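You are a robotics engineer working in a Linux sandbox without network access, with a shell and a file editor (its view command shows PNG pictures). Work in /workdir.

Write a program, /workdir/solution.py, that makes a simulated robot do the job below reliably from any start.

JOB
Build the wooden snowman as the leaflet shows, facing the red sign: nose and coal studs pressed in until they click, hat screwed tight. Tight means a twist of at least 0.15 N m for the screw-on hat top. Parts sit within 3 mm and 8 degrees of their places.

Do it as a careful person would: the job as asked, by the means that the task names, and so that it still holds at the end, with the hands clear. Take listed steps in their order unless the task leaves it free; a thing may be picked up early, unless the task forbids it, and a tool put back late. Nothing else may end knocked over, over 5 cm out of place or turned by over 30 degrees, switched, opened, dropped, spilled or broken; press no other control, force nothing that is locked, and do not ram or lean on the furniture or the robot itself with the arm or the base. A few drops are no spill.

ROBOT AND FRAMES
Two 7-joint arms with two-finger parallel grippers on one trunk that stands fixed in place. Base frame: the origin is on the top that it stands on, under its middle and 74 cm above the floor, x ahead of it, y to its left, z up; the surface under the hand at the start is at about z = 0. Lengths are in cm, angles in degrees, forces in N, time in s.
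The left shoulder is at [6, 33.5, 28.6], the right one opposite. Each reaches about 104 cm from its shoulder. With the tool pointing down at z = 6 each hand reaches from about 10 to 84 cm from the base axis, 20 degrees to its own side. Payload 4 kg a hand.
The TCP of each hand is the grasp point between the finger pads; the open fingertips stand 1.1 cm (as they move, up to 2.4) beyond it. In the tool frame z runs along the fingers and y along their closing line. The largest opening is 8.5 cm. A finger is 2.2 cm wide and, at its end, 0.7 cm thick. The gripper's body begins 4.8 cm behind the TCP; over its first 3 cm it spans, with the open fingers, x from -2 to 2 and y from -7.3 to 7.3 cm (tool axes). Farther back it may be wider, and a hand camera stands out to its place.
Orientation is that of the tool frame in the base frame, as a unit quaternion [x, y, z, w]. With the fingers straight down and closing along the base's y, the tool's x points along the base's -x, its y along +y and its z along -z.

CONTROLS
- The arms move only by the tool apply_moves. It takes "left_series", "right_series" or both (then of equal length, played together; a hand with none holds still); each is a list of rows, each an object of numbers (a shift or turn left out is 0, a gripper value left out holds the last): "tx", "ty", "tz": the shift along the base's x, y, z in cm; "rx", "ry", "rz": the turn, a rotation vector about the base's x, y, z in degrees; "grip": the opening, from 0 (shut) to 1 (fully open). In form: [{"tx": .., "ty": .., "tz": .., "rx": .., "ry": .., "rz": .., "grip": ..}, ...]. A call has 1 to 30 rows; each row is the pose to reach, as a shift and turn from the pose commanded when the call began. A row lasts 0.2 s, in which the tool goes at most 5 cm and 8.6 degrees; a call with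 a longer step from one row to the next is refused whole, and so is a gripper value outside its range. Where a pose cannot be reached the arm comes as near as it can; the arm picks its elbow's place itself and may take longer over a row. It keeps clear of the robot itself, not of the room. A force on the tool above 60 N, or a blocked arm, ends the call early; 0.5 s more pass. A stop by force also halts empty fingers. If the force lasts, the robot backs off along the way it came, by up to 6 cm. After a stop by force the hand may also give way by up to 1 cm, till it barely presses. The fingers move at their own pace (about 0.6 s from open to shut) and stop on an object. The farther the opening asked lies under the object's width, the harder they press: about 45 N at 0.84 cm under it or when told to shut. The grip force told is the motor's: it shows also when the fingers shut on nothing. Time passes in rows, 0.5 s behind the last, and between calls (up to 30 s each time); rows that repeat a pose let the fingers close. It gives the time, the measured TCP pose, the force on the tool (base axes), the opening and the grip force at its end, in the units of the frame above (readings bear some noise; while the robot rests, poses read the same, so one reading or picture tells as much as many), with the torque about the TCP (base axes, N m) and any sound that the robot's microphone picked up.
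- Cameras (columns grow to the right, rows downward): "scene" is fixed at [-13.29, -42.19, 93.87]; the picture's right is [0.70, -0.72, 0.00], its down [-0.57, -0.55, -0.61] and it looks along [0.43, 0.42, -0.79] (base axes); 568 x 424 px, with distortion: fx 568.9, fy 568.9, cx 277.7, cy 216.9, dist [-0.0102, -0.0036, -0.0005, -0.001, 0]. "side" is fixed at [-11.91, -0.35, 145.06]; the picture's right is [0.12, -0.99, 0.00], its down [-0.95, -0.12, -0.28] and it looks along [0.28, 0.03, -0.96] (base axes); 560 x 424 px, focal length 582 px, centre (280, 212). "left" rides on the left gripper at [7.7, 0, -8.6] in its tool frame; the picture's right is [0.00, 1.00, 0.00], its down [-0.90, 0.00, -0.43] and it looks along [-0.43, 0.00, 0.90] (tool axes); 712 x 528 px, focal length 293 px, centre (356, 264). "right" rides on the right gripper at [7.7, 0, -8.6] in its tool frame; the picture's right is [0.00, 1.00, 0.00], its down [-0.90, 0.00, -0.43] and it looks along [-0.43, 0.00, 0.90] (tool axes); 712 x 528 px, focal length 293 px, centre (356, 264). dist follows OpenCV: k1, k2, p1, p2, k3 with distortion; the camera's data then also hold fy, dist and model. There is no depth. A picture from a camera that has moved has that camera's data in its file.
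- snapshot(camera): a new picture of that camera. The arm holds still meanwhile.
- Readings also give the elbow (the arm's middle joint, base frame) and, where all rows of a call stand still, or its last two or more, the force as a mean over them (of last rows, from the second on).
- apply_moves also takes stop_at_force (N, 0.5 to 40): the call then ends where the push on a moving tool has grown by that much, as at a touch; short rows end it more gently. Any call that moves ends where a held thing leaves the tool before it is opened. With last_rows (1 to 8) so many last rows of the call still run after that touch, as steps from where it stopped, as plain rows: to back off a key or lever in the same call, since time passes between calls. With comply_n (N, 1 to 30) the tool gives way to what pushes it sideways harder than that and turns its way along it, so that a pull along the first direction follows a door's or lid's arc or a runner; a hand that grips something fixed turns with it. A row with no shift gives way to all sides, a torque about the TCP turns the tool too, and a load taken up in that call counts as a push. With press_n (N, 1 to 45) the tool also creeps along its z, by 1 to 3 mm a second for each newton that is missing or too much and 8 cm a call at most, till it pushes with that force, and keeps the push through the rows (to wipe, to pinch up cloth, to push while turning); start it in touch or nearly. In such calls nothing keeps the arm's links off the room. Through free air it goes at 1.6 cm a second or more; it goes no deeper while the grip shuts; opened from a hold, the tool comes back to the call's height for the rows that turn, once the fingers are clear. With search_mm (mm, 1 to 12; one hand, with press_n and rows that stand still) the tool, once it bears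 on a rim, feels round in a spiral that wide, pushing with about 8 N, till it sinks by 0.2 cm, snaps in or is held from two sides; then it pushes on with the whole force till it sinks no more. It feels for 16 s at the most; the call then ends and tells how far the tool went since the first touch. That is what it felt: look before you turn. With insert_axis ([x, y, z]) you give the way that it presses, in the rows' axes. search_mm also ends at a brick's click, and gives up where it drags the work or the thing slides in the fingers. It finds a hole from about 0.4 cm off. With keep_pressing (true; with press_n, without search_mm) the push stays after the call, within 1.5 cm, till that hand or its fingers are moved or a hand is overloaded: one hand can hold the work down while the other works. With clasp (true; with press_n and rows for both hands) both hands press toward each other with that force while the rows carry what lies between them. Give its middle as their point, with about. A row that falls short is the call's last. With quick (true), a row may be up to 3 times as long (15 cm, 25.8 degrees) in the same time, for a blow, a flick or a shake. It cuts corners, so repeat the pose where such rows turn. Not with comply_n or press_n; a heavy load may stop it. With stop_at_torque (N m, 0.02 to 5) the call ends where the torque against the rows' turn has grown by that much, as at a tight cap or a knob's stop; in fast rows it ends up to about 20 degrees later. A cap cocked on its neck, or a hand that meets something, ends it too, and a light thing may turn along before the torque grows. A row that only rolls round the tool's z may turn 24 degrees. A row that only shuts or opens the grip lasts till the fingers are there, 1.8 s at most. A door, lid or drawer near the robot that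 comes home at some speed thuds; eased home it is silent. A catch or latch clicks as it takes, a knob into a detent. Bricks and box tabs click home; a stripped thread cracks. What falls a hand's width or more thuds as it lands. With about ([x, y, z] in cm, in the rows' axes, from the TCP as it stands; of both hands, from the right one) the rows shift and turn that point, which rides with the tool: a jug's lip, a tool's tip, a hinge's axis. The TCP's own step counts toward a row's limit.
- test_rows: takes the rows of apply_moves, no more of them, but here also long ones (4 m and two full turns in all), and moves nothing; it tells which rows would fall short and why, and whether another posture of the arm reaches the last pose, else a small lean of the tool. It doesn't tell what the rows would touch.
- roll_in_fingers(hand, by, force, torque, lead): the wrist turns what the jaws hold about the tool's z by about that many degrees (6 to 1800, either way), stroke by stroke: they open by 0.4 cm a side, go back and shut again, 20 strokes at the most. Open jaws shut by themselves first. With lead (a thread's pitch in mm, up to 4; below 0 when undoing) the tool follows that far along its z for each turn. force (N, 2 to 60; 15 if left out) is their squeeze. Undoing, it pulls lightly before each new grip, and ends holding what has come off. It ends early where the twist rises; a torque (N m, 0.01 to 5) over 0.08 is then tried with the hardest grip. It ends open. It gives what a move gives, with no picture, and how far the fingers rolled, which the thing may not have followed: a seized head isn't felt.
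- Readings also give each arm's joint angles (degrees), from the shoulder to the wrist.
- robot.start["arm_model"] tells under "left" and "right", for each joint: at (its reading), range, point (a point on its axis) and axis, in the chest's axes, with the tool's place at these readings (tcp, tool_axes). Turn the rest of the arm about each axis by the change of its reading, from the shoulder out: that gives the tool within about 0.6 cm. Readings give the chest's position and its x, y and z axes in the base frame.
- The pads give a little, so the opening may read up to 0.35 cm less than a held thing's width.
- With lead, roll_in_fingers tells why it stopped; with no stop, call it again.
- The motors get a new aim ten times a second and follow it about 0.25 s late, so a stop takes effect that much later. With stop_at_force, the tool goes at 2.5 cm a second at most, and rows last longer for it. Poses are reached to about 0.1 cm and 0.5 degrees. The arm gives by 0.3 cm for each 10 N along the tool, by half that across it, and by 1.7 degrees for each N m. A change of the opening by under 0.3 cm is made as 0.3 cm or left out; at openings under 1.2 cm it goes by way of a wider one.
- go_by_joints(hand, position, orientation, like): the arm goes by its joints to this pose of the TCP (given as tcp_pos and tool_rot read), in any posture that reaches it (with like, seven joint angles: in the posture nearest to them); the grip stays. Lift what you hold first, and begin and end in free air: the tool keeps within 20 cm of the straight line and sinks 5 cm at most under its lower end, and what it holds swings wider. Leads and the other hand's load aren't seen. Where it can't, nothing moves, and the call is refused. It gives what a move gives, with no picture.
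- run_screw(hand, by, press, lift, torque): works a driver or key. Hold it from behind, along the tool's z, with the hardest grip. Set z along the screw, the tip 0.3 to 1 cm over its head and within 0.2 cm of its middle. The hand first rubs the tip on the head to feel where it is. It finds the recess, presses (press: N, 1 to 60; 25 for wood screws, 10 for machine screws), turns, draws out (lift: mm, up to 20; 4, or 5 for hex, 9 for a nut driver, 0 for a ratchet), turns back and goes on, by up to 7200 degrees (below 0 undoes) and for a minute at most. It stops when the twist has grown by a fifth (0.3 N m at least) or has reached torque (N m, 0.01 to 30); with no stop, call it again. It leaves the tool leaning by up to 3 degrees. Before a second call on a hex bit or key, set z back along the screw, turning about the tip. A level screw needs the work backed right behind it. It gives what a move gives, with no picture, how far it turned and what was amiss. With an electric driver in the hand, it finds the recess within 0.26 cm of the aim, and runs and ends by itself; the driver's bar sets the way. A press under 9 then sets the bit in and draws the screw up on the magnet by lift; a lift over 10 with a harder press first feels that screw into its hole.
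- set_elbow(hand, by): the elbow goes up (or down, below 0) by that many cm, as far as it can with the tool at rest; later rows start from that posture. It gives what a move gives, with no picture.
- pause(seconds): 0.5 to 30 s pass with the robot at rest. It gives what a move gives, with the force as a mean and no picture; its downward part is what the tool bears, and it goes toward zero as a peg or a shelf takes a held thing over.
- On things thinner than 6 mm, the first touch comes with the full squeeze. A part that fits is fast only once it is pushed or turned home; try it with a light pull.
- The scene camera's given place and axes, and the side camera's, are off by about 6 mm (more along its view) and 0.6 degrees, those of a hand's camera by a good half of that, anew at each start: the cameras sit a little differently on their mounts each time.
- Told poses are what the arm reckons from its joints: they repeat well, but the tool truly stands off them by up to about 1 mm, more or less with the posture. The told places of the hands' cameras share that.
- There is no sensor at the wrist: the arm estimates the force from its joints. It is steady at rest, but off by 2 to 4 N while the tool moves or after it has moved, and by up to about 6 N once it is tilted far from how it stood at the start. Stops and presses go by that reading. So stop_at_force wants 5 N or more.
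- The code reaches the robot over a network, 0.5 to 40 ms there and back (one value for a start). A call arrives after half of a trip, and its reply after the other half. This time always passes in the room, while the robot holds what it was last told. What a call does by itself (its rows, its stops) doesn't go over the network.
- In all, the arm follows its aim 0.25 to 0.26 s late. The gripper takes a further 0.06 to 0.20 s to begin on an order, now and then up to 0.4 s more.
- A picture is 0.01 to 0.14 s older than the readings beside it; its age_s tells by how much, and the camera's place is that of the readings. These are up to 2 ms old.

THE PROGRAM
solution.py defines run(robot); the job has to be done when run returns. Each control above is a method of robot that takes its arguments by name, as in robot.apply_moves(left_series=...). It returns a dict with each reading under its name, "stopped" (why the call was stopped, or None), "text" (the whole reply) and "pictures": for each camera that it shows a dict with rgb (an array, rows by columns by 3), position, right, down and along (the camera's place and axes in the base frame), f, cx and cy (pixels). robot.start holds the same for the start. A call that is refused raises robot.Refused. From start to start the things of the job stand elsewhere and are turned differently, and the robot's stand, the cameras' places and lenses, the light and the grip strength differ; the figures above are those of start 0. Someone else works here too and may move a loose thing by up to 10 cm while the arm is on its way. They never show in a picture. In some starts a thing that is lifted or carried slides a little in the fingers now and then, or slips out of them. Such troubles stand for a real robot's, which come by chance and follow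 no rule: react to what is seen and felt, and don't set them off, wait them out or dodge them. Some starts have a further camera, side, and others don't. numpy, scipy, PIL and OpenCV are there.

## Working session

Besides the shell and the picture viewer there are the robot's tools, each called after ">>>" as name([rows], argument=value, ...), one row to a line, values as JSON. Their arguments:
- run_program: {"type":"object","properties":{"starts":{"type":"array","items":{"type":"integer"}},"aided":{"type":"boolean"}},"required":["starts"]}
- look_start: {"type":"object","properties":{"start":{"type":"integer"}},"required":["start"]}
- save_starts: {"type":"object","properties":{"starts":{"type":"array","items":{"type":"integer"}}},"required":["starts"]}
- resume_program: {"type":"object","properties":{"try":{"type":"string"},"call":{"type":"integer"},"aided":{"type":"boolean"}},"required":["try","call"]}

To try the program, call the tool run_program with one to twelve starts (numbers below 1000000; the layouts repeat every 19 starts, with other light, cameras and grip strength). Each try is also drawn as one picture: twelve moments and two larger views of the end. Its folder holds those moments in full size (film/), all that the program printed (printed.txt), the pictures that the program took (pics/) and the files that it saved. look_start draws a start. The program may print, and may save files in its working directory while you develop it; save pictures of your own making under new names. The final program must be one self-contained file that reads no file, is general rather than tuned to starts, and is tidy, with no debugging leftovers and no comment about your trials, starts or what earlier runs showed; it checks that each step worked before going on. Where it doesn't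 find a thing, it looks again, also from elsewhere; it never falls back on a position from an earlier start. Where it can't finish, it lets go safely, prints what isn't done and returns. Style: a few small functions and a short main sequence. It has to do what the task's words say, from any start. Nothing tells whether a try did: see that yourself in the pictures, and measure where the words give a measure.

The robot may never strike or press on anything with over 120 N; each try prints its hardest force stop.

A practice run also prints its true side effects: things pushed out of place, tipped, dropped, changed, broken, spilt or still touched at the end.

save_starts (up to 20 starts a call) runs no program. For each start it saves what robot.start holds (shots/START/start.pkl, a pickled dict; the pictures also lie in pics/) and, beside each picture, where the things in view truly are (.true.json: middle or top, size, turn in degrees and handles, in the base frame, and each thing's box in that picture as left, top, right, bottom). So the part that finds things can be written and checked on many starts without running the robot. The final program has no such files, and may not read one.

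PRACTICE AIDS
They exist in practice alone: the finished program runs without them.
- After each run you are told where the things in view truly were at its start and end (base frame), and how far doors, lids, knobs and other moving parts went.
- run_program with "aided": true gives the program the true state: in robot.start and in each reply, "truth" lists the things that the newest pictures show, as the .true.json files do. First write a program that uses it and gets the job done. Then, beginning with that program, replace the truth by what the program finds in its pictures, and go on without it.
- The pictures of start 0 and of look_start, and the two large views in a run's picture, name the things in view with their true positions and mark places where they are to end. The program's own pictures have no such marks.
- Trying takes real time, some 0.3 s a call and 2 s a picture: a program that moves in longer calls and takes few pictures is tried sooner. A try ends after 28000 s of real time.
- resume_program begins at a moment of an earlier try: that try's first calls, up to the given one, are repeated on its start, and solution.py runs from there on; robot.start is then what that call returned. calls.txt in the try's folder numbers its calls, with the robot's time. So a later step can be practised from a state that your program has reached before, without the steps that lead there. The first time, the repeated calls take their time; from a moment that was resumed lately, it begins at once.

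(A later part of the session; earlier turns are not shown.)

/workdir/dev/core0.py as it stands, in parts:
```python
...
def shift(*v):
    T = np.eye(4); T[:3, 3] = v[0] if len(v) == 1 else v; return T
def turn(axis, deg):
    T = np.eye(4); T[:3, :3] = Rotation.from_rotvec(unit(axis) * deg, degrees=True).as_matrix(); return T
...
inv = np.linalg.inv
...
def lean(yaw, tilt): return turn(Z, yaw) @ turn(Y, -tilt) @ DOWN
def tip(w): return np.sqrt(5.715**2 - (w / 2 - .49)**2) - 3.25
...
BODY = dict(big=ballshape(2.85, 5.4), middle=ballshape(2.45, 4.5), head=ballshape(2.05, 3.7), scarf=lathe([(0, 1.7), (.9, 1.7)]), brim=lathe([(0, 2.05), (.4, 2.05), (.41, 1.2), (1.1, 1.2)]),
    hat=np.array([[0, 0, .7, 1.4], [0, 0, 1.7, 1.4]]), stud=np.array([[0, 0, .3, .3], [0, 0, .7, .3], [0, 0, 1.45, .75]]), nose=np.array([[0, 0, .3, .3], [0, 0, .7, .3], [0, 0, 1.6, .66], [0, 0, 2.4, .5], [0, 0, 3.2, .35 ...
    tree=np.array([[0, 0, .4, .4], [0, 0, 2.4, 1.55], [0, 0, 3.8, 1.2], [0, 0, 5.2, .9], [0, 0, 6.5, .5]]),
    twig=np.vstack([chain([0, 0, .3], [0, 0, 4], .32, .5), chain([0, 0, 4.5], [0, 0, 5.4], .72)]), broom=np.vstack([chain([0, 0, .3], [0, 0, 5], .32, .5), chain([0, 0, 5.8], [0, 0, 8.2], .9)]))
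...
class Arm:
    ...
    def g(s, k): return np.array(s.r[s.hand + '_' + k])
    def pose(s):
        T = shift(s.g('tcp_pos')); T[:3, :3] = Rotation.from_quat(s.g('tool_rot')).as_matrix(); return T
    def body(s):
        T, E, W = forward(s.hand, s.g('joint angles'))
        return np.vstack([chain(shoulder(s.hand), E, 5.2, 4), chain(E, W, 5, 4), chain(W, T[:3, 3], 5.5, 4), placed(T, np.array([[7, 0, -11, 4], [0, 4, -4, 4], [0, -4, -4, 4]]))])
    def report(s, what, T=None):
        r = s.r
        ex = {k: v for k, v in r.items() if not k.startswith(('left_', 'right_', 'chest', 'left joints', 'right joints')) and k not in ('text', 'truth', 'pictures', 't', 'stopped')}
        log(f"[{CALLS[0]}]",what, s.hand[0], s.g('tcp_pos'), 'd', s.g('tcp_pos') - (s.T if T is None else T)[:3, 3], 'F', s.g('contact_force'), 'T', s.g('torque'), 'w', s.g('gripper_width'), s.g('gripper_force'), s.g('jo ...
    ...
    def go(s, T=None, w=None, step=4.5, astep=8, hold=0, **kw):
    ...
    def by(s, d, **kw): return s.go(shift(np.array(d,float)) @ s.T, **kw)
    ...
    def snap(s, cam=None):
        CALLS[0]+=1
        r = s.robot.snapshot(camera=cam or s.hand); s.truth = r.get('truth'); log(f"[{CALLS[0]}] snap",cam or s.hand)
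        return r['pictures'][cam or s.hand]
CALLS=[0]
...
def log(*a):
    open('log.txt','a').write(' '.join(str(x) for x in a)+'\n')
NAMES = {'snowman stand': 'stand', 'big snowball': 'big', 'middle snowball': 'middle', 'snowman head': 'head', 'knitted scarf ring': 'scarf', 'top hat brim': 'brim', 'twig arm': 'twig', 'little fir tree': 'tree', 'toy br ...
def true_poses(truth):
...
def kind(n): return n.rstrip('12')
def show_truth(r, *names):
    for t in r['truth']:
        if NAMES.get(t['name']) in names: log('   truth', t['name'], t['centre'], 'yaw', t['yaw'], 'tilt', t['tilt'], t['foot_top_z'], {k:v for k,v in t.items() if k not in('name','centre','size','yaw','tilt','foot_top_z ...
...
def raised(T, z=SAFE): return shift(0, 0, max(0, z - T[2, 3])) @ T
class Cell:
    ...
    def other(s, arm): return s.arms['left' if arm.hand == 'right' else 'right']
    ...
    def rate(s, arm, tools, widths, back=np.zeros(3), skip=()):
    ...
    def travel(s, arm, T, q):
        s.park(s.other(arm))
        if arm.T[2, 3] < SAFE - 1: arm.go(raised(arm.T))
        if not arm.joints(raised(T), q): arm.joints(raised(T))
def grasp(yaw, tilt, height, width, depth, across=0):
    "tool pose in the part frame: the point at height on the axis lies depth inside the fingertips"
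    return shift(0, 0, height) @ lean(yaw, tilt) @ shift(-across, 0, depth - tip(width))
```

```bash
cd /workdir; cat > dev/exp1.py <<'E'
def pick(c,name,tilts,height,width,depth,seat,back,tied=False,across=0,yaws=range(0,360,15),hands=('left','right')):
    best=None
    for h in hands:
        arm=c.arms[h]
        for tilt in tilts:
            G=[grasp(a,tilt,height,width,depth,across) for a in yaws]
            s1,Q1=c.rate(arm,[c.poses[name]@g for g in G],[min(8.5,width+1.8),width],skip=[name])
            s2,Q2=c.rate(arm,[seat@g for g in G],[min(8.5,width+1.2),width],back,skip=[name])
            if tied: i=j=np.argmax(np.minimum(s1,s2))
            else: i,j=np.argmax(s1),np.argmax(s2)
            v=min(s1[i],s2[j])
            if best is None or v>best[0]: best=(v,arm,G[i],Q1[i],G[j],Q2[j],tilt,list(yaws)[i],list(yaws)[j])
    v,arm,G1,q1,G2,q2,tilt,a1,a2=best
    log('PICK',name,arm.hand,round(v,2),'tilt',tilt,a1,a2)
    T=c.poses[name]@G1
    c.travel(arm,T,q1); arm.go(shift(0,0,9)@T,w=min(8.5,width+1.8)); arm.snap()
    arm.go(T,step=2,hold=1); arm.go(w=0); arm.snap()
    arm.by([0,0,3],step=1); del c.poses[name]
    return arm,G2,q2
def see(c,*names):
    r=c.robot.snapshot(camera='side'); CALLS[0]+=1; show_truth(r,*names); return true_poses(r['truth'])
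def run(robot):
    c=Cell(robot,true_poses(robot.start['truth']))
    z=1.6
    for name,tilts,h,w,depth,H in (('big',(42,),2.7,5.7,1.4,5.4),('middle',(45,-57),2.25,4.9,1.4,4.5),('scarf',(0,),.45,3.4,.3,.9),('head',(0,),1.85,4.1,1.3,3.7),('brim',(0,),.8,2.4,.3,1.1),('hat',(0,),1.6,2.8,1,2.4)):
        S=c.poses['stand']
        seat=S@shift(0,0,z+(.3 if name=='scarf' else 0))
        arm,G,q=pick(c,name,tilts,h,w,depth,seat,Z*0,tied=name in('big','middle','head'))
        c.travel(arm,seat@G,q)
        arm.go(S@shift(0,0,19.3)@G,hold=1); arm.snap()
        if name=='hat':
            arm.go(S@shift(0,0,17.2)@G,step=.3,stop_at_force=6); arm.snap(); see(c,name,'stand')
            CALLS[0]+=1
            arm.r=robot.roll_in_fingers(hand=arm.hand,by=360,force=15,torque=.2,lead=1.25); arm.report('roll'); arm.T=arm.pose()
            log(arm.r['text']); see(c,name,'stand','head','big','middle','brim'); arm.snap()
            break
        arm.go(S@shift(0,0,max(17.3,z))@G,step=.3,stop_at_force=8); see(c,name,'stand')
        arm.go(seat@shift(0,0,-.1)@G,step=1,stop_at_force=6)
        arm.go(w=w+1.2); arm.go(raised(arm.T))
        P=see(c,name,'stand'); c.poses[name]=P[name]; c.poses['stand']=P['stand']
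        z+=H
E
cat dev/core0.py dev/exp1.py > solution.py
```

```text
(no output)
```

>>> run_program(starts=[2], aided=true)

```text
start 2: the program ran to its end; ended at 215 s after 108 calls; force stops 0; side effects: none; picture: runs/007_start2/film.png
truly, at the start (base frame, cm): snowman stand middle [30.7, 1.5, 9.3], turned -84.0 degrees; big snowball middle [17.3, 15.8, 2.7], turned -96.0 degrees; middle snowball middle [34.4, 35.1, 2.3], turned -116.0 degrees; snowman head middle [33.5, 19.9, 1.9], turned -60.0 degrees; knitted scarf ring middle [45.3, 35.9, 0.5], turned -33.0 degrees; top hat brim middle [31.4, -39.8, 0.6], turned 61.0 degrees; twig arm middle [41.2, -12.0, 3.5], turned -2.0 degrees; twig arm middle [41.0, -17.0, 3.5], turned -2.0 degrees; little fir tree middle [16.5, -5.2, 3.6], turned 121.0 degrees; toy broom middle [40.7, -28.0, 4.8], turned -92.0 degrees; screw-on hat top middle [21.5, -29.6, 1.2], turned -84.0 degrees; carrot nose middle [48.5, -8.8, 0.6], turned 45.0 degrees; coal stud middle [17.9, -19.6, 0.7], turned 148.0 degrees; coal stud middle [43.7, -2.4, 0.7], turned 161.0 degrees; snowman leaflet middle [61.6, 10.4, 13.3], turned -91.0 degrees; peg board middle [38.1, -19.9, 0.9], turned -92.0 degrees
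truly, at the end (base frame, cm): snowman stand middle [30.6, 1.8, 9.3], turned -106.0 degrees; big snowball middle [30.7, 1.8, 4.5], turned -106.0 degrees; middle snowball middle [30.7, 1.8, 9.5], turned -106.0 degrees; snowman head middle [48.8, -14.0, 2.1], turned -178.0 degrees; knitted scarf ring middle [30.6, 1.8, 12.2], turned -111.0 degrees; top hat brim middle [27.6, -48.8, 0.6], turned 61.0 degrees; twig arm middle [41.2, -12.0, 3.5], turned -2.0 degrees; twig arm middle [41.0, -17.0, 3.5], turned -2.0 degrees; little fir tree middle [16.5, -5.2, 3.6], turned 121.0 degrees; toy broom middle [40.7, -28.0, 4.8], turned -92.0 degrees; screw-on hat top middle [30.6, 1.8, 19.2], turned 142.0 degrees; carrot nose middle [47.5, -16.0, 0.6], turned 100.0 degrees; coal stud middle [17.9, -19.6, 0.7], turned 148.0 degrees; coal stud middle [40.1, -8.0, 0.7], turned 81.0 degrees; peg board middle [38.1, -19.9, 0.9], turned -92.0 degrees; snowman leaflet middle [61.6, 10.4, 13.3], turned -91.0 degrees
```

```bash
cd /workdir; R=runs/007_start2; ls $R; grep -v snap $R/log.txt | cut -c1-250
```

```text
calls.txt
film
film.png
log.txt
pics
printed.txt
solution.py
PICK big right 2.88 tilt 42 285 285
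[1] go l [45.21  8.42 31.99] d [ 0.02  0.03 -0.01] F [-0.9 -0.2  0.5] T [ 0.08 -0.11 -0.1 ] w 8.51 0.1 [ 14  24 -28  77  11  82 139]  
[2] joints like [-82  -3   0  96   0  87  -8] l [ 9.98 61.96 38.01] d [-0.02 -0.04  0.01] F [ 0.   0.8 -0.5] T [-0.03 -0.01  0.01] w 8.51 0.0 [-82  -3   0  96   0  87  -8]  
[3] go r [ 49.32 -40.43  31.99] d [ 0.    0.05 -0.01] F [-1.7  1.4 -3.4] T [-0.01 -0.3   0.  ] w 8.51 0.0 [  33   27   67   84  -25   85 -145]  
[4] joints like [  62    6    0  114  -46   34 -110] r [17.35 15.45 31.98] d [-0.01  0.02 -0.02] F [ 0.8  2.3 -0.5] T [0.09 0.09 0.03] w 8.51 0.0 [  64    6    2  114  -46   34 -110]  
[5] go r [17.39 15.38 12.09] d [ 0.03 -0.05 -0.02] F [-0.7  1.9 -2.2] T [ 0.18 -0.02 -0.06] w 7.52 0.0 [  70   30   10  131 -119   33  -29]  
[7] go r [17.36 15.41  3.08] d [ 0.   -0.02 -0.03] F [-1.2  3.  -1.8] T [ 0.13 -0.2  -0.1 ] w 7.52 0.0 [  73   47   14  132 -135   47  -13]  
[8] go r [17.36 15.41  3.12] d [ 0.   -0.02  0.01] F [-1.6  2.4 -2.7] T [ 0.29 -0.2  -0.19] w 5.79 21.1 [  73   47   14  132 -135   47  -13]  
[10] go r [17.34 15.43  6.09] d [-0.02 -0.   -0.02] F [-0.1  1.9 -4.4] T [ 0.52 -0.03 -0.07] w 5.79 20.4 [  72   41   13  132 -131   42  -17]  
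[11] go r [17.39 15.37 32.09] d [ 0.03 -0.06  0.09] F [-0.1  2.5 -3.7] T [ 0.32  0.05 -0.11] w 5.79 20.5 [  89    6   29  114  -50   37 -106]  
[12] joints like [ 25  11   0 108 -46  67 -73] r [30.84  1.21 31.96] d [ 0.01  0.06 -0.04] F [ 0.   2.3 -3.9] T [0.27 0.08 0.03] w 5.79 20.7 [ 24  11   0 108 -46  67 -73]  
[13] go r [30.82  1.15 22.32] d [-0.01 -0.   -0.09] F [ 0.4  2.4 -1.7] T [0.12 0.02 0.2 ] w 5.79 20.8 [ 23  19  -2 117 -54  55 -57]  
[15] go r [30.84  1.15 20.4 ] d [ 0.01 -0.   -0.01] F [ 0.3  3.  -1. ] T [-0.12 -0.06  0.16] w 5.79 20.8 [ 23  22  -2 119 -56  52 -53]  
   truth snowman stand [30.7, 1.5, 9.3] yaw -84.0 tilt 0 [0.0, 18.6] 
   truth big snowball [30.7, 1.5, 20.0] yaw -84.0 tilt 91 [17.2, 22.8] 
[17] go r [30.83  1.13  4.91] d [-0.   -0.02  0.3 ] F [ 1.1  0.7 -0.2] T [0.27 0.07 0.03] w 5.79 21.2 [ 18  45  -9 124 -78  37 -18] stopped in row 16 (right hand): the force on the tool changed by as much as was asked; the commanded pose now lies on 
[18] go r [30.82  1.13  4.91] d [-0.01  0.    0.  ] F [ 0.2  0.7 -1. ] T [0.25 0.04 0.05] w 6.96 0.1 [ 18  45  -9 124 -78  37 -18]  
[19] go r [30.82  1.13 31.94] d [-0.01  0.   -0.06] F [ 0.5  1.4 -2.8] T [ 0.33 -0.06  0.11] w 6.96 0.1 [ 23  11  -2 108 -46  67 -73]  
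   truth snowman stand [30.7, 1.5, 9.3] yaw -84.0 tilt 0 [0.0, 18.6] 
   truth big snowball [30.7, 1.5, 4.5] yaw -84.0 tilt 90 [1.8, 7.2] 
PICK middle right 3.29 tilt -57 135 135
[21] joints like [ 49  41   0  71 -64  54  94] r [34.56 34.56 31.95] d [-0.04  0.03 -0.05] F [ 0.5  1.1 -2.4] T [ 0.39 -0.01 -0.11] w 6.96 0.1 [ 48  41  -3  71 -62  52  93]  
[22] go r [34.67 34.56 11.69] d [0.07 0.03 0.05] F [-0.7  2.4 -2.8] T [ 0.3   0.   -0.14] w 6.64 0.0 [ 43  58 -12  80 -77  40 124]  
[24] go r [34.57 34.51  2.56] d [-0.03 -0.02 -0.08] F [ 2.5  2.3 -1.5] T [0.17 0.26 0.33] w 6.64 0.0 [ 42  68 -14  78 -83  37 136]  
[25] go r [34.6  34.52  2.65] d [ 0.   -0.01  0.01] F [ 1.2  0.7 -2.3] T [0.47 0.27 0.06] w 4.93 20.7 [ 42  68 -14  78 -83  37 136]  
[27] go r [34.64 34.52  5.7 ] d [ 0.04 -0.01  0.06] F [ 0.7  1.3 -3. ] T [ 0.44  0.03 -0.05] w 4.93 20.9 [ 42  64 -14  79 -81  38 133]  
[28] go r [34.54 34.52 31.98] d [-0.06 -0.01 -0.02] F [ 0.1  2.6 -2.8] T [ 0.37  0.03 -0.01] w 4.93 20.8 [ 48  41  -3  71 -62  52  93]  
[29] joints like [  5  33 -26  89 -38  87 122] r [31.14  1.14 32.  ] d [-0.03  0.02  0.  ] F [-1.7  2.6 -2.4] T [ 0.09 -0.04  0.14] w 4.93 21.2 [  4  34 -27  89 -37  86 122]  
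[30] go r [31.13  1.15 21.96] d [-0.04  0.03  0.02] F [-1.7 -0.7 -2.2] T [ 0.28 -0.03 -0.39] w 4.93 21.3 [  5  43 -27  95 -35  75 131]  
[32] go r [31.21  1.14 21.03] d [0.04 0.02 1.09] F [ 1.8  0.4 -2.4] T [0.22 0.15 0.11] w 4.93 21.0 [  5  44 -27  96 -35  74 131] stopped in row 6 (right hand): the force on the tool changed by as much as was asked; the commanded pose now lies on the 
   truth snowman stand [30.7, 1.5, 9.3] yaw -84.0 tilt 0 [0.0, 18.6] 
   truth middle snowball [30.7, 1.6, 20.6] yaw -84.0 tilt 91 [18.3, 22.9] 
[34] go r [31.19  1.16 21.02] d [ 0.02  0.04 11.48] F [ 0.2  0.4 -3.1] T [0.33 0.15 0.02] w 4.93 20.5 [  5  44 -27  96 -35  74 131] stopped in row 1 (right hand): the force on the tool changed by as much as was asked; the commanded pose now lies on t
[35] go r [31.2   1.16 21.02] d [0.01 0.   0.  ] F [ 0.2  0.5 -2.6] T [0.32 0.17 0.02] w 6.08 0.1 [  5  44 -27  96 -35  74 131]  {'heard': 'thud'}
[36] go r [31.19  1.1  32.03] d [ 0.   -0.06  0.03] F [-1.3  0.1 -5.8] T [ 0.61  0.32 -0.13] w 6.08 0.1 [  3  34 -29  89 -36  86 121]  
   truth snowman stand [30.7, 1.5, 9.3] yaw -84.0 tilt 0 [0.0, 18.6] 
   truth middle snowball [30.7, 1.5, 9.5] yaw -84.0 tilt 90 [7.2, 11.7] 
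PICK scarf left 1.91 tilt 0 225 315
[38] joints like [-82  -3   0  96   0  87  -8] r [ 10.03 -62.03  38.05] d [ 0.03 -0.03  0.05] F [ 1.  -0.4 -2.4] T [0.2  0.12 0.13] w 6.08 0.1 [-83  -3   0  96   0  87  -7]  
[39] joints like [-4 12  0 90  0 78 -8] l [45.33 35.9  31.95] d [ 0.03 -0.   -0.05] F [-0.6  1.  -0.1] T [-0.15 -0.04  0.  ] w 8.51 0.0 [-6 12 -2 90  0 78 -8]  
[40] go l [45.28 35.86 11.48] d [-0.02 -0.04 -0.01] F [0.1 0.  0.7] T [-0.06  0.1   0.  ] w 5.25 0.1 [ -5  27  -1 112   1  41  -9]  
[42] go l [45.24 35.85  2.51] d [-0.06 -0.05  0.02] F [ 0.  -0.9  1.2] T [0.17 0.07 0.09] w 5.25 0.1 [ -5  38  -1 116   1  26  -9]  
[43] go l [45.28 35.85  2.52] d [-0.02 -0.05  0.03] F [-1.2 -0.7 -0.5] T [ 0.17 -0.13  0.07] w 3.71 20.7 [ -5  38  -1 116   1  26  -9]  
[45] go l [45.37 35.88  5.49] d [ 0.07 -0.02  0.  ] F [-1.4  0.1 -0.6] T [-0.04 -0.22 -0.02] w 3.71 20.5 [ -5  34  -1 115   1  31  -9]  
[46] go l [45.23 35.92 32.05] d [-0.07  0.02  0.05] F [0.3 0.5 0.1] T [-0.01  0.08  0.  ] w 3.71 20.2 [-5 12 -1 90  0 78 -8]  
[47] joints like [ 52  13   0  89   0  78 -13] l [30.62  1.46 32.05] d [-0.08 -0.04  0.05] F [ 0.2 -0.3 -0.3] T [ 0.03 -0.02 -0.03] w 3.71 20.5 [ 50  13  -2  90   0  78 -13]  
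[48] go l [30.72  1.53 21.77] d [ 0.02  0.03 -0.02] F [ 0.1 -0.1  0.4] T [ 0.    0.01 -0.01] w 3.71 20.8 [ 50  18  -3 102   1  60 -14]  
[50] go l [30.72  1.53 20.89] d [0.02 0.03 1.1 ] F [-1.4 -0.2  0.8] T [-0.03 -0.21  0.07] w 3.71 21.4 [ 50  19  -3 103   1  58 -14] stopped in row 6 (left hand): the force on the tool changed by as much as was asked; the commanded pose now lies on th
   truth snowman stand [30.7, 1.5, 9.3] yaw -84.0 tilt 0 [0.0, 18.6] 
   truth knitted scarf ring [30.8, 1.5, 18.9] yaw -84.0 tilt 0 [18.4, 19.3] 
[52] go l [30.72  1.52 20.89] d [0.02 0.02 6.7 ] F [-0.3  0.4  0.3] T [-0.16 -0.11  0.03] w 3.71 20.9 [ 50  19  -3 103   1  58 -14] stopped in row 1 (left hand): the force on the tool changed by as much as was asked; the commanded pose now lies on th
[53] go l [30.72  1.52 20.88] d [ 0.    0.   -0.01] F [-0.3  0.6 -0.6] T [-0.18 -0.13  0.05] w 4.64 0.0 [ 50  19  -3 103   1  58 -14]  
[54] go l [30.67  1.52 32.03] d [-0.05  0.    0.03] F [-1.1 -0.1  0.5] T [ 0.03 -0.09 -0.02] w 4.64 0.0 [ 49  13  -3  89   1  78 -14]  
   truth snowman stand [30.7, 1.5, 9.3] yaw -84.0 tilt 0 [0.0, 18.6] 
   truth knitted scarf ring [30.6, 1.5, 12.2] yaw -89.0 tilt 0 [11.7, 12.6] 
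PICK head left 2.57 tilt 0 315 315
[56] joints like [121 -10  85 104  10  77 -24] l [33.47 19.88 31.96] d [-0.03 -0.02 -0.04] F [ 0.5 -1.1 -0.4] T [0.17 0.12 0.05] w 4.64 0.0 [109  -9  76 106   9  76 -21]  
[57] go l [33.47 19.89 11.81] d [-0.03 -0.01  0.01] F [-0.7  0.1  0.5] T [ 0.   -0.08 -0.02] w 5.92 0.1 [158 -28 122 130  37  41 -47]  
[59] go l [33.47 19.89  2.78] d [-0.03 -0.01 -0.02] F [-0.5 -0.3  0.6] T [ 0.11 -0.04 -0.01] w 5.92 0.1 [170 -41 137 134  64  30 -72]  
[60] go l [33.47 19.9   2.8 ] d [-0.03  0.    0.  ] F [-0.4 -0.6  1. ] T [ 0.13 -0.03  0.01] w 4.13 20.9 [170 -41 137 134  64  30 -72]  
[62] go l [33.47 19.9   5.82] d [-0.03  0.    0.02] F [-1.1  0.2 -1.3] T [ 0.02 -0.26 -0.06] w 4.13 21.0 [165 -37 129 133  56  35 -65]  
[63] go l [33.45 19.85 32.01] d [-0.05 -0.05  0.01] F [ 1.2 -0.1 -1.1] T [0.   0.2  0.01] w 4.13 20.4 [121 -18  77 106  18  79 -33]  
[64] joints like [ 52  13   0  89   0  78 -13] l [32.15 11.75 37.39] d [ 1.45 10.25  5.39] F [-0.1  0.4 -1.3] T [0.02 0.   0.09] w 0.0 13.7 [ 84   3  48  92  -2  86 -11] stopped (left hand): the held thing left the tool; the commanded pose is now the
[65] go l [32.16 11.84 27.54] d [ 1.46 10.34  5.44] F [-0.4  0.5  0.5] T [-0.13 -0.09 -0.04] w 0.0 14.3 [ 80   7  47 107  -5  68  -7]  
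[67] go l [32.13 11.8  25.46] d [ 1.43 10.3   5.36] F [ 0.1  0.4 -0.4] T [-0.12  0.    0.06] w 0.0 14.4 [ 79   9  46 110  -7  64  -5]  
   truth snowman stand [30.7, 1.5, 9.3] yaw -84.0 tilt 0 [0.0, 18.6] 
   truth snowman head [48.8, -14.0, 2.1] yaw -179.0 tilt 90 [0.0, 4.2] 
[69] go l [32.15 11.81 20.48] d [ 1.45 10.31  5.38] F [-0.4 -0.3  0.2] T [ 0.13 -0.01  0.08] w 0.0 14.4 [ 78  14  47 116 -12  56   0]  
[70] go l [32.14 11.81 20.49] d [ 1.44 10.31  5.39] F [-0.2 -0.4  0.2] T [0.13 0.02 0.09] w 5.28 0.1 [ 78  14  47 116 -12  56   0]  
[71] go l [32.17 11.87 37.41] d [ 1.47 10.37  5.41] F [ 0.6 -0.6 -0.6] T [0.07 0.11 0.04] w 5.28 0.1 [ 81   3  45  92  -2  86 -11]  
   truth snowman stand [30.7, 1.5, 9.3] yaw -84.0 tilt 0 [0.0, 18.6] 
   truth snowman head [48.8, -14.0, 2.1] yaw -178.0 tilt 90 [0.0, 4.2] 
PICK brim right 2.62 tilt 0 90 45
[73] joints like [-82  -3   0  96   0  87  -8] l [10.03 62.06 37.99] d [ 0.03  0.06 -0.01] F [ 0.2 -0.5 -0.9] T [ 0.12 -0.1   0.08] w 5.28 0.1 [-80  -3   2  96   0  87  -8]  
[74] joints like [-80 -11 -54 110  -9  77   0] r [ 31.44 -39.8   32.04] d [0.04 0.   0.04] F [-1.9 -0.4 -0.1] T [ 0.04 -0.27  0.06] w 6.08 0.1 [-77  -8 -52 108  -6  77  -3]  
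[75] go r [ 31.39 -39.78  11.96] d [-0.01  0.02  0.04] F [-0.2  0.4  0.3] T [-0.15 -0.12  0.11] w 4.19 0.0 [-55  20 -49 133  26  36 -43]  
[77] go r [ 31.37 -39.79   2.89] d [-0.03  0.01 -0.03] F [-0.2  1.3 -0.2] T [-0.16  0.01  0.14] w 4.19 0.1 [-31  33 -21 140  50  14 -65]  
[78] go r [ 31.37 -39.79   2.92] d [-0.03  0.01 -0.  ] F [-0.6  1.  -0.1] T [-0.12 -0.04  0.25] w 2.56 21.1 [-31  32 -21 140  50  15 -65]  
[80] go r [ 31.38 -39.78   5.96] d [-0.02  0.02  0.04] F [ 0.3  0.8 -1.9] T [0.05 0.06 0.07] w 2.56 21.2 [-40  29 -33 138  42  23 -58]  
[81] go r [ 31.4  -39.78  32.03] d [-0.    0.02  0.03] F [-1.6  0.4 -1.8] T [-0.09 -0.26  0.19] w 0.0 14.1 [-81  -9 -55 108  -8  77  -1] stopped in row 6 (right hand): the held thing left the tool; the commanded pose is now the measured one {'heard':
[82] joints like [54 16  0 85  0 79 -3] r [30.7   1.48 31.94] d [-0.   -0.02 -0.06] F [ 0.  -0.7  0. ] T [0.15 0.   0.03] w 0.0 14.3 [54 16  0 85  0 79 -3]  
[83] go r [30.67  1.47 22.23] d [-0.03 -0.03  0.01] F [-1.8 -0.5  0.4] T [ 0.16 -0.22  0.07] w 0.0 14.2 [54 20 -1 98  0 62 -3]  
[85] go r [30.69  1.5  20.96] d [-0.01 -0.    0.74] F [-1.4 -1.6 -1.5] T [ 0.41 -0.12  0.09] w 0.0 11.4 [53 21 -1 99  0 60 -3] stopped in row 7 (right hand): the force on the tool changed by as much as was asked; the commanded pose now lies on the ro
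   truth snowman stand [30.7, 1.5, 9.3] yaw -84.0 tilt 0 [0.0, 18.6] 
   truth top hat brim [27.6, -48.8, 0.6] yaw 61.0 tilt 0 [0.0, 1.1] 
[87] go r [30.69  1.5  20.96] d [-0.01 -0.    2.04] F [-0.3 -0.3 -0.7] T [0.09 0.03 0.16] w 0.0 11.2 [53 21 -1 99  0 60 -3] stopped in row 2 (right hand): the force on the tool changed by as much as was asked; the commanded pose now lies on the row's
[88] go r [30.69  1.5  20.95] d [ 0.    0.   -0.01] F [-1.1 -1.4 -1.9] T [ 0.29 -0.16  0.13] w 3.6 0.2 [53 21 -1 99  0 60 -3]  
[89] go r [30.68  1.47 31.98] d [-0.01 -0.03 -0.02] F [-1.2 -0.1 -0.2] T [ 0.06 -0.16  0.15] w 3.6 0.0 [53 16 -2 85  1 79 -4]  
   truth snowman stand [30.7, 1.5, 9.3] yaw -84.0 tilt 0 [0.0, 18.6] 
   truth top hat brim [27.6, -48.8, 0.6] yaw 61.0 tilt 0 [0.0, 1.1] 
PICK hat left -50.0 tilt 0 0 315
[91] joints like [-82  -3   0  96   0  87  -8] r [ 10.04 -61.99  37.96] d [ 0.04  0.01 -0.04] F [-0.3  0.2 -1.1] T [ 0.11 -0.01 -0.02] w 3.6 0.1 [-77  -3   5  96   0  87  -8]  
[92] joints like [  76   57    0   12    0  111 -172] l [ 21.5  -29.59  31.98] d [ 0.    0.01 -0.02] F [ 0.9  0.4 -0.6] T [0.09 0.11 0.03] w 5.28 0.0 [  76   56   -5   13    5  110 -172]  
[93] go l [ 21.48 -29.6   12.02] d [-0.02 -0.    0.03] F [-0.1  0.7 -0.1] T [-0.08 -0.07 -0.05] w 4.61 0.0 [  76   55    1   53    0   72 -172]  
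[95] go l [ 21.51 -29.59   2.97] d [ 0.01  0.01 -0.02] F [-0.2 -0.2  0.4] T [ 0.11 -0.09 -0.06] w 4.61 0.0 [  79   61    7   58   -7   62 -168]  
[96] go l [ 21.52 -29.6    3.01] d [ 0.02 -0.    0.02] F [-0.5  0.   1.2] T [ 0.04 -0.21 -0.04] w 2.8 20.6 [  79   61    7   58   -7   62 -168]  
[98] go l [ 21.47 -29.58   5.9 ] d [-0.03  0.02 -0.09] F [ 0.1 -0.2 -1.5] T [ 0.1  -0.03 -0.04] w 2.8 21.1 [  79   59    7   56   -7   65 -168]  
[99] go l [ 21.53 -29.58  32.  ] d [0.03 0.02 0.  ] F [-1.   0.7 -1.3] T [-0.13 -0.11  0.02] w 2.8 20.6 [  77   56    9   13   -8  111 -171]  
[100] joints like [ 52  13   0  89   0  78 -13] l [30.68  1.56 32.01] d [-0.02  0.06  0.01] F [-0.3 -1.9 -1.4] T [ 0.26 -0.07  0.27] w 2.8 21.0 [ 49  13  -3  90   1  78 -13]  
[101] go l [30.71  1.53 22.31] d [0.01 0.03 0.02] F [ 0.1 -0.3 -0.1] T [ 0.13 -0.01  0.02] w 2.8 21.3 [ 49  18  -4 102   1  60 -14]  
[103] go l [30.7   1.4  21.11] d [-0.   -0.1   0.92] F [-1.2  0.3  1.6] T [-0.06 -0.12  0.1 ] w 2.8 20.7 [ 51  18  -1 103   0  58 -13] stopped in row 7 (left hand): the force on the tool changed by as much as was asked; the commanded pose now lies on
   truth snowman stand [30.7, 1.5, 9.3] yaw -84.0 tilt 0 [0.0, 18.6] 
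   truth screw-on hat top [30.7, 1.5, 19.3] yaw 141.0 tilt 0 [18.1, 20.5] 
[106] roll l [30.56  1.83 20.97] d [-0.14  0.43 -0.14] F [-0.4 -0.1  0.7] T [ 0.06 -0.01 -0.03] w 4.19 0.1 [  6  36 -71 103  37  69 130]  {'fingers rolled': 360.0, 'strokes': 3}
t: 214.9
left_tcp_pos: [30.56, 1.83, 20.97]
left_tool_rot: [0.331, 0.944, 0.0, 0.002]
left_contact_force: [-0.4, -0.1, 0.7]
left_mean force: [-0.67, -0.06, 0.62]
left_torque: [0.06, -0.01, -0.03]
left_gripper_width: 4.19
left_gripper_force: 0.1
left_joint angles: [6.4, 35.9, -70.9, 102.6, 36.7, 68.6, 130.2]
left_elbow: [30.09, 31.28, 63.0]
right_tcp_pos: [10.06, -61.99, 37.97]
right_tool_rot: [0.708, -0.706, 0.0, 0.0]
right_contact_force: [-0.3, 0.4, -1.3]
right_mean force: [-0.39, 0.22, -1.16]
right_torque: [0.08, -0.01, -0.03]
right_gripper_width: 3.6
right_gripper_force: 0.0
right_joint angles: [-76.7, -3.0, 5.3, 96.1, 0.2, 86.9, -7.9]
right_elbow: [4.98, -30.99, 70.61]
chest position: [-0.0, 0.0, 28.59]
chest axes: [[1.0, 0.0, 0.0], [0.0, 1.0, 0.0], [0.0, 0.0, 1.0]]
fingers rolled: 360.0
strokes: 3
   truth snowman stand [30.6, 1.8, 9.3] yaw -106.0 tilt 0 [0.0, 18.6] 
   truth big snowball [30.7, 1.8, 4.5] yaw -106.0 tilt 90 [1.8, 7.2] 
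   truth middle snowball [30.7, 1.8, 9.5] yaw -106.0 tilt 90 [7.2, 11.7] 
   truth snowman head [48.8, -14.0, 2.1] yaw -178.0 tilt 90 [0.0, 4.2] 
   truth top hat brim [27.6, -48.8, 0.6] yaw 61.0 tilt 0 [0.0, 1.1] 
   truth screw-on hat top [30.6, 1.8, 19.2] yaw 142.0 tilt 0 [18.0, 20.4] 
```

View /workdir/runs/007_start2/film.png

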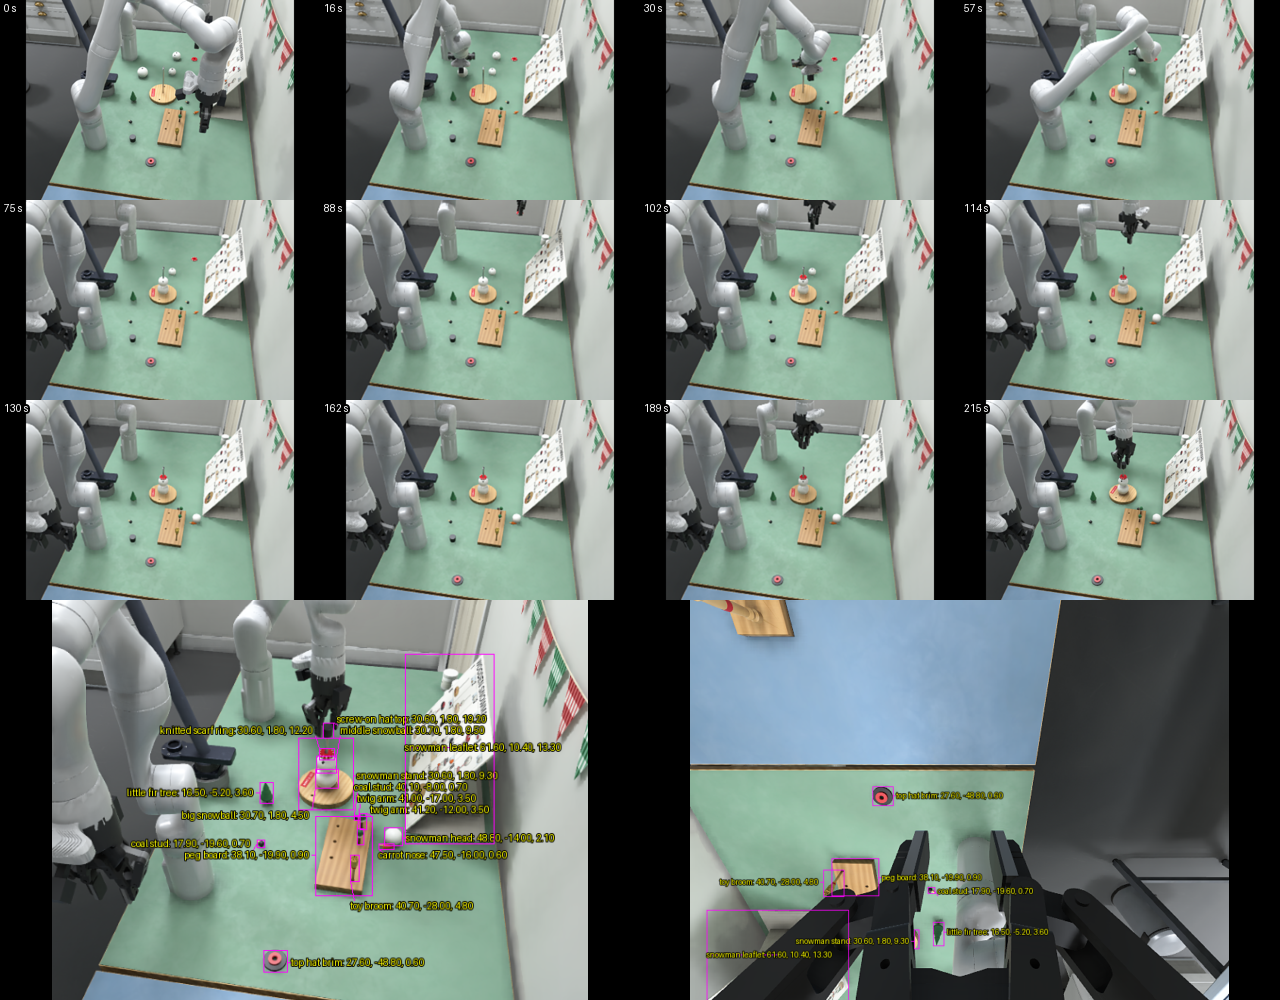

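```bash
cd /workdir; python3 - <<'E'
s=open('dev/exp1.py').read()
open('dev/expc.py','w').write(s[:s.index('def run')])
E
cat > dev/exp2.py <<'E'
def hold(c,arm,force=20):
    S=c.poses['stand']
    tools=[S@turn(Z,a)@shift(-5.6,0,2.2)@lean(0,t)@shift(-np.sign(t)*-1.1*-1,0,-tip(0)) for a in range(0,360,15) for t in (40,-55)]
    tools=[S@turn(Z,a)@shift(-5.6,0,2.3)@lean(0,t)@shift(-np.sign(t)*1.1,0,-tip(0)) for a in range(0,360,15) for t in (40,-55)]
    sc,Q=c.rate(arm,tools,[0],back=Z*0); i=np.argmax(sc); log('hold',sc.round(1),i)
    c.travel(arm,tools[i],Q[i]); arm.go(tools[i],w=0)
    arm.go(press_n=force,insert_axis=[0,0,-1],keep_pressing=True,hold=3)
def run(robot):
    c=Cell(robot,true_poses(robot.start['truth']))
    z=1.8
    for name,tilts,h,w,depth,H,off in (('big',(42,),2.7,5.7,1.4,5.4,.15),('middle',(45,-57),2.25,4.9,1.4,4.5,.25),('scarf',(0,),.45,3.7,.3,.9,.15),('head',(0,),1.85,4.1,1.3,3.7,.2),('brim',(0,),.8,2.5,.3,1.1,.2),('hat',(0,),1.6,2.8,1,2.4,0)):
        S=c.poses['stand']
        seat=S@shift(0,0,z+(.3 if name=='scarf' else 0))
        arm,G,q=pick(c,name,tilts,h,w,depth,seat,Z*0,tied=name in('big','middle','head'),hands=('right',) if name=='hat' else ('left','right'))
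        c.travel(arm,seat@G,q)
        arm.go(S@shift(off,0,19.3)@G,hold=1); arm.snap()
        if name=='hat':
            arm.by([0,0,3])
            o=c.other(arm); c.poses['hand']=np.eye(4); BODY['hand']=arm.body(); park=c.park; c.park=lambda a:0
            hold(c,o); arm.r=o.r
            P=see(c,'stand'); S=P['stand']
            arm.go(S@shift(0,0,18.8)@G); arm.go(press_n=10,search_mm=3,hold=2); see(c,name,'stand'); arm.snap()
            for i in range(3):
                CALLS[0]+=1
                arm.r=robot.roll_in_fingers(hand=arm.hand,by=720,force=15,torque=.22,lead=1.25); arm.report('roll'); arm.T=arm.pose()
                see(c,name,'stand','head','big','middle','brim'); arm.snap()
                if arm.r['fingers rolled']<700: break
            break
        arm.go(S@shift(off,0,18.8)@G)
        arm.go(press_n=8,search_mm=4,insert_axis=[0,0,-1],hold=1); see(c,name,'stand')
        T=arm.pose(); arm.go(shift(0,0,(seat@G)[2,3]-T[2,3]-.1)@T,step=1,stop_at_force=8)
        arm.go(w=w+1.2); arm.go(raised(arm.T))
        P=see(c,name,'stand'); c.poses[name]=P[name]; c.poses['stand']=P['stand']
        z+=H
E
cat dev/core0.py dev/expc.py dev/exp2.py > solution.py
```

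```text
(no output)
```

>>> run_program(starts=[21], aided=true)

```text
start 21: the program ran to its end; ended at 251 s after 120 calls; force stops 0; side effects: sm base is still touched; picture: runs/008_start21/film.png
truly, at the start (base frame, cm): snowman stand middle [30.7, 1.5, 9.3], turned -84.0 degrees; big snowball middle [17.3, 15.8, 2.7], turned -96.0 degrees; middle snowball middle [34.4, 35.1, 2.3], turned -116.0 degrees; snowman head middle [33.5, 19.9, 1.9], turned -60.0 degrees; knitted scarf ring middle [45.3, 35.9, 0.5], turned -33.0 degrees; top hat brim middle [31.4, -39.8, 0.6], turned 61.0 degrees; twig arm middle [41.2, -12.0, 3.5], turned -2.0 degrees; twig arm middle [41.0, -17.0, 3.5], turned -2.0 degrees; little fir tree middle [16.5, -5.2, 3.6], turned 121.0 degrees; toy broom middle [40.7, -28.0, 4.8], turned -92.0 degrees; screw-on hat top middle [21.5, -29.6, 1.2], turned -84.0 degrees; carrot nose middle [48.5, -8.8, 0.6], turned 45.0 degrees; coal stud middle [17.9, -19.5, 0.7], turned 149.0 degrees; coal stud middle [43.7, -2.4, 0.7], turned 161.0 degrees; snowman leaflet middle [61.6, 10.5, 13.3], turned -91.0 degrees; peg board middle [38.1, -19.9, 0.9], turned -92.0 degrees
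truly, at the end (base frame, cm): snowman stand middle [30.7, 1.4, 9.3], turned -85.0 degrees; big snowball middle [30.7, 1.4, 4.5], turned -84.0 degrees; middle snowball middle [30.7, 1.4, 9.4], turned -84.0 degrees; snowman head middle [30.8, 1.4, 13.5], turned -85.0 degrees; knitted scarf ring middle [44.2, 40.8, 0.5], turned -21.0 degrees; top hat brim middle [30.7, 1.4, 15.9], turned 157.0 degrees; twig arm middle [41.2, -12.0, 3.5], turned -2.0 degrees; twig arm middle [41.0, -17.0, 3.5], turned -2.0 degrees; little fir tree middle [16.5, -5.2, 3.6], turned 121.0 degrees; toy broom middle [40.7, -28.0, 4.8], turned -92.0 degrees; screw-on hat top middle [21.5, -29.6, 1.2], turned -84.0 degrees; carrot nose middle [48.5, -8.8, 0.6], turned 45.0 degrees; coal stud middle [17.9, -19.5, 0.7], turned 149.0 degrees; coal stud middle [43.7, -2.4, 0.7], turned 161.0 degrees; peg board middle [38.1, -19.9, 0.9], turned -92.0 degrees; snowman leaflet middle [61.6, 10.5, 13.3], turned -91.0 degrees
```

```bash
cd /workdir; R=$(ls -d runs/* | tail -1); grep -v snap $R/log.txt | grep -E "PICK|truth|stopped|\{|hold|refused|roll" | sed -E 's/T \[[^]]*\]//; s/ +/ /g' | cut -c1-420; tail -5 $R/printed.txt
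```

```text
PICK big left 2.84 tilt 42 45 45
[16] go l [30.95 1.81 13.92] d [ 0.17 0.04 -7.99] F [-0.9 1.1 -1.7] w 5.71 24.1 [ 19 35 -3 113 -48 58 -37] {'the left tool went since the first touch': [0.06, 0.03, -7.57]}
 truth snowman stand [30.7, 1.5, 9.3] yaw -84.0 tilt 0 [0.0, 18.6] 
 truth big snowball [30.7, 1.5, 13.5] yaw -84.0 tilt 90 [10.8, 16.2] 
 truth snowman stand [30.7, 1.5, 9.3] yaw -84.0 tilt 0 [0.0, 18.6] 
 truth big snowball [30.7, 1.4, 4.5] yaw -84.0 tilt 90 [1.8, 7.2] 
PICK middle right 3.14 tilt -57 135 135
[35] go r [31.18 1.16 19.7 ] d [ 0.26 0.07 -1.74] F [5.2 1.7 0.9] w 4.91 24.0 [ 4 45 -27 97 -34 71 133] stopped in row 2 (right hand): it sank and bears again, or is held from two sides; the commanded pose is now the measured one {'the right tool went since the first touch': [0.27, 0.06, -1.48], 'stopped in row 2 (right hand)': 'it sank and bears again, or is held from two sides; the commanded pose is now the measure
 truth snowman stand [30.7, 1.4, 9.3] yaw -84.0 tilt 0 [0.0, 18.6] 
 truth middle snowball [30.6, 1.6, 19.4] yaw -84.0 tilt 95 [16.8, 22.1] 
[37] go r [31.17 1.14 19.66] d [-0.01 -0.02 9.92] F [ 4.7 1.2 -0.3] w 4.91 24.3 [ 4 45 -27 97 -34 71 133] stopped in row 1 (right hand): the force on the tool changed by as much as was asked; the commanded pose now lies on the row's line, as far along as the tool got {'stopped in row 1 (right hand)': "the force on the tool changed by as much as was asked; the commanded pose now lies on the row's line, as far along as
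 truth snowman stand [30.7, 1.4, 9.3] yaw -85.0 tilt 0 [0.0, 18.6] 
 truth middle snowball [30.7, 1.4, 9.5] yaw -84.0 tilt 90 [7.2, 11.7] 
PICK scarf left 2.07 tilt 0 225 315
[49] go l [45.24 35.83 32.09] d [-0.06 -0.07 0.09] F [-0.6 0.1 -1.2] w 0.0 18.6 [-5 12 -1 90 0 78 -8] stopped in row 6 (left hand): the held thing left the tool; the commanded pose is now the measured one {'heard': 'thud', 'stopped in row 6 (left hand)': 'the held thing left the tool; the commanded pose is now the measured one'}
[54] go l [30.41 1.12 21.07] d [-0.14 -0.27 -0.18] F [1.5 5.1 9.2] w 0.0 18.3 [ 50 19 -3 103 1 58 -14] {'the left tool went since the first touch': [-0.16, -0.29, 0.12]}
 truth snowman stand [30.7, 1.3, 9.4] yaw -85.0 tilt 1 [-0.1, 18.9] 
 truth knitted scarf ring [44.2, 40.8, 0.5] yaw -21.0 tilt 0 [0.0, 0.9] 
[56] go l [30.36 1.01 20.98] d [-0.05 -0.11 6.63] F [ 0.5 0.7 -0.1] w 0.0 18.5 [ 51 19 -3 103 2 58 -14] stopped in row 2 (left hand): the force on the tool changed by as much as was asked; the commanded pose now lies on the row's line, as far along as the tool got {'stopped in row 2 (left hand)': "the force on the tool changed by as much as was asked; the commanded pose now lies on the row's line, as far along as the
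 truth snowman stand [30.7, 1.4, 9.3] yaw -85.0 tilt 0 [0.0, 18.6] 
 truth knitted scarf ring [44.2, 40.8, 0.5] yaw -21.0 tilt 0 [0.0, 0.9] 
PICK head left 2.57 tilt 0 315 315
[72] go l [30.72 1.37 14.48] d [ 0.22 -0.01 -7.12] F [0. 0.9 0.8] w 4.12 23.8 [ 52 24 -1 109 1 47 -13] stopped in row 2 (left hand): it sank and bears again, or is held from two sides; the commanded pose is now the measured one {'the left tool went since the first touch': [0.1, 0.01, -6.61], 'stopped in row 2 (left hand)': 'it sank and bears again, or is held from two sides; the commanded pose is now the measured one
 truth snowman stand [30.7, 1.4, 9.3] yaw -85.0 tilt 0 [0.0, 18.6] 
 truth snowman head [30.8, 1.4, 13.6] yaw -85.0 tilt 91 [11.7, 15.5] 
 truth snowman stand [30.7, 1.4, 9.3] yaw -85.0 tilt 0 [0.0, 18.6] 
 truth snowman head [30.8, 1.4, 13.6] yaw -85.0 tilt 90 [11.7, 15.4] 
PICK brim right 2.61 tilt 0 75 45
[91] go r [30.7 1.37 18.32] d [ 0.2 -0.01 -3.39] F [0.1 1.4 1. ] w 2.6 23.7 [ 52 23 -2 102 1 55 -5] stopped in row 2 (right hand): it sank and bears again, or is held from two sides; the commanded pose is now the measured one {'the right tool went since the first touch': [0.11, -0.01, -3.06], 'stopped in row 2 (right hand)': 'it sank and bears again, or is held from two sides; the commanded pose is now the measured o
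 truth snowman stand [30.7, 1.4, 9.3] yaw -85.0 tilt 0 [0.0, 18.6] 
 truth top hat brim [30.7, 1.4, 15.9] yaw 156.0 tilt 0 [15.4, 16.5] 
 truth snowman stand [30.7, 1.4, 9.3] yaw -85.0 tilt 0 [0.0, 18.6] 
 truth top hat brim [30.7, 1.4, 16.0] yaw 157.0 tilt 0 [15.4, 16.5] 
PICK hat right -50.0 tilt 0 0 45
[98] go r [ 21.55 -29.59 15.73] d [0.05 0.01 3.74] F [0.5 0. 1.2] w 4.64 0.1 [ -7 -6 -16 145 -3 41 88] {'right hand out of reach, approached as far as the arm can': 'row 5 (row 5: joint 4 at its end (1 is at the shoulder); short by 3.8 cm and 0.0 degrees)'}
[100] go r [ 21.56 -29.59 15.53] d [ 0.06 0.01 12.54] F [0.5 0. 0.6] w 4.64 0.0 [-15 -6 -24 145 -4 40 90] {'right hand out of reach, approached as far as the arm can': 'row 1 (row 1: joint 4 at its end (1 is at the shoulder); short by 1.6 cm and 0.0 degrees)'}
hold [-99. -99. -99. -99. -99. -99. -99. -99. -99. -99. -99. -99. -99. -99. -99. -99. -99. -99. -99. -99. -99. -99. -99. -99. -99. -99. -99. -99. -99. -99. -99. -99. -99. -99. -99. -99. -99. -99. -99.
refused it found no way there; nothing moved
refused it found no way there; nothing moved
 truth snowman stand [30.7, 1.4, 9.3] yaw -85.0 tilt 0 [0.0, 18.6] 
[115] go r [30.62 1.66 21.02] d [-0.08 0.26 -0.77] F [ 0.3 -5.4 8.1] w 0.0 18.0 [53 22 -2 98 1 60 -6] {'the right tool went since the first touch': [-0.03, 0.3, 0.01]}
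 truth snowman stand [30.7, 1.4, 9.3] yaw -85.0 tilt 0 [0.0, 18.6] 
 truth screw-on hat top [21.5, -29.6, 1.2] yaw -84.0 tilt 0 [0.0, 2.4] 
[118] roll r [30.59 1.78 21.01] d [-0.03 0.12 -0.01] F [-0.2 0.8 0. ] w 0.0 18.6 [53 22 -2 98 1 60 -6] the jaws are shut, and hold nothing {'fingers rolled': 0.0, 'strokes': 0}
 truth snowman stand [30.7, 1.4, 9.3] yaw -85.0 tilt 0 [0.0, 18.6] 
 truth big snowball [30.7, 1.4, 4.5] yaw -84.0 tilt 90 [1.8, 7.2] 
 truth middle snowball [30.7, 1.4, 9.4] yaw -84.0 tilt 90 [7.2, 11.7] 
 truth snowman head [30.8, 1.4, 13.5] yaw -85.0 tilt 90 [11.7, 15.4] 
 truth top hat brim [30.7, 1.4, 15.9] yaw 157.0 tilt 0 [15.4, 16.5] 
 truth screw-on hat top [21.5, -29.6, 1.2] yaw -84.0 tilt 0 [0.0, 2.4] 
```

```bash
cd /workdir; cat > dev/exp3.py <<'E'
def run(robot):
    c=Cell(robot,true_poses(robot.start['truth'])); t0=time.time()
    S=c.poses['stand']
    for name,tilts,h,w,depth in (('big',(0,),2.7,5.7,1.4),('middle',(0,),2.25,4.9,1.4),('scarf',(0,),.45,3.7,.35),('head',(0,),1.85,4.1,1.3),('brim',(0,),.8,2.5,.33),('hat',(0,),1.6,2.8,1.2),('stud1',(90,),1.5,1.4,.55),('nose',(90,),1.6,1.3,.5),('tree',(0,),2.2,3.1,1),('twig1',(0,),5.1,1.4,1.2),('broom',(0,),7.8,1.6,1.5)):
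        if name not in c.poses: continue
        best=(0,)
        for arm in c.arms.values():
            G=[grasp(a,t,h,w,depth) for a in range(0,360,15) for t in tilts]
            s,Q=c.rate(arm,[c.poses[name]@g for g in G],[min(8.5,w+1.8),w],skip=[name]); i=np.argmax(s)
            if s[i]>best[0]: best=(s[i],arm,G[i],Q[i])
        if best[0]<=0: log('EV',name,'nopick'); continue
        _,arm,G,q=best; T=c.poses[name]@G
        c.travel(arm,T,q); arm.go(shift(0,0,6)@T,w=min(8.5,w+1.8)); arm.go(T,step=2,hold=1); arm.go(w=0)
        W=arm.g('gripper_width'); F=arm.g('gripper_force')
        arm.by([0,0,3],step=1); ev=''
        for k,U in enumerate((raised(T,28),shift(S[0,3]*.5+12-T[0,3],S[1,3]-T[1,3],0)@raised(T,28),raised(T,28),shift(0,0,3)@T)):
            if arm.g('gripper_width')<.2: ev='lost before %d'%k; break
            arm.go(U)
            if arm.g('gripper_width')<.2: ev='lost in %d'%k; break
        if not ev:
            P=true_poses(robot.snapshot(camera=arm.hand)['truth'])
            if name in P:
                D=inv(T)@inv(shift(0,0,3))@P[name]@G
                ev='held d %s rot %s'%(D[:3,3].round(1),Rotation.from_matrix(D[:3,:3]).as_rotvec(degrees=True).round())
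            arm.go(T,step=.5,stop_at_force=8); arm.go(w=w+1.8); arm.go(raised(arm.T))
        else:
            robot.pause(seconds=3); arm.go(raised(arm.T)); r=robot.snapshot(camera='side'); P=true_poses(r['truth']); c.poses.update(P)
            ev+=' '+str([(t['centre'],t['yaw'],t['tilt'],t['foot_top_z']) for t in r['truth'] if NAMES.get(t['name'])==kind(name)])+' from '+str(arm.T[:2,3])
        log('EV',name,arm.hand,W,F,ev)
    log('EV time',time.time()-t0)
E
cat dev/core0.py dev/expc.py dev/exp3.py > solution.py
```

```text
(no output)
```

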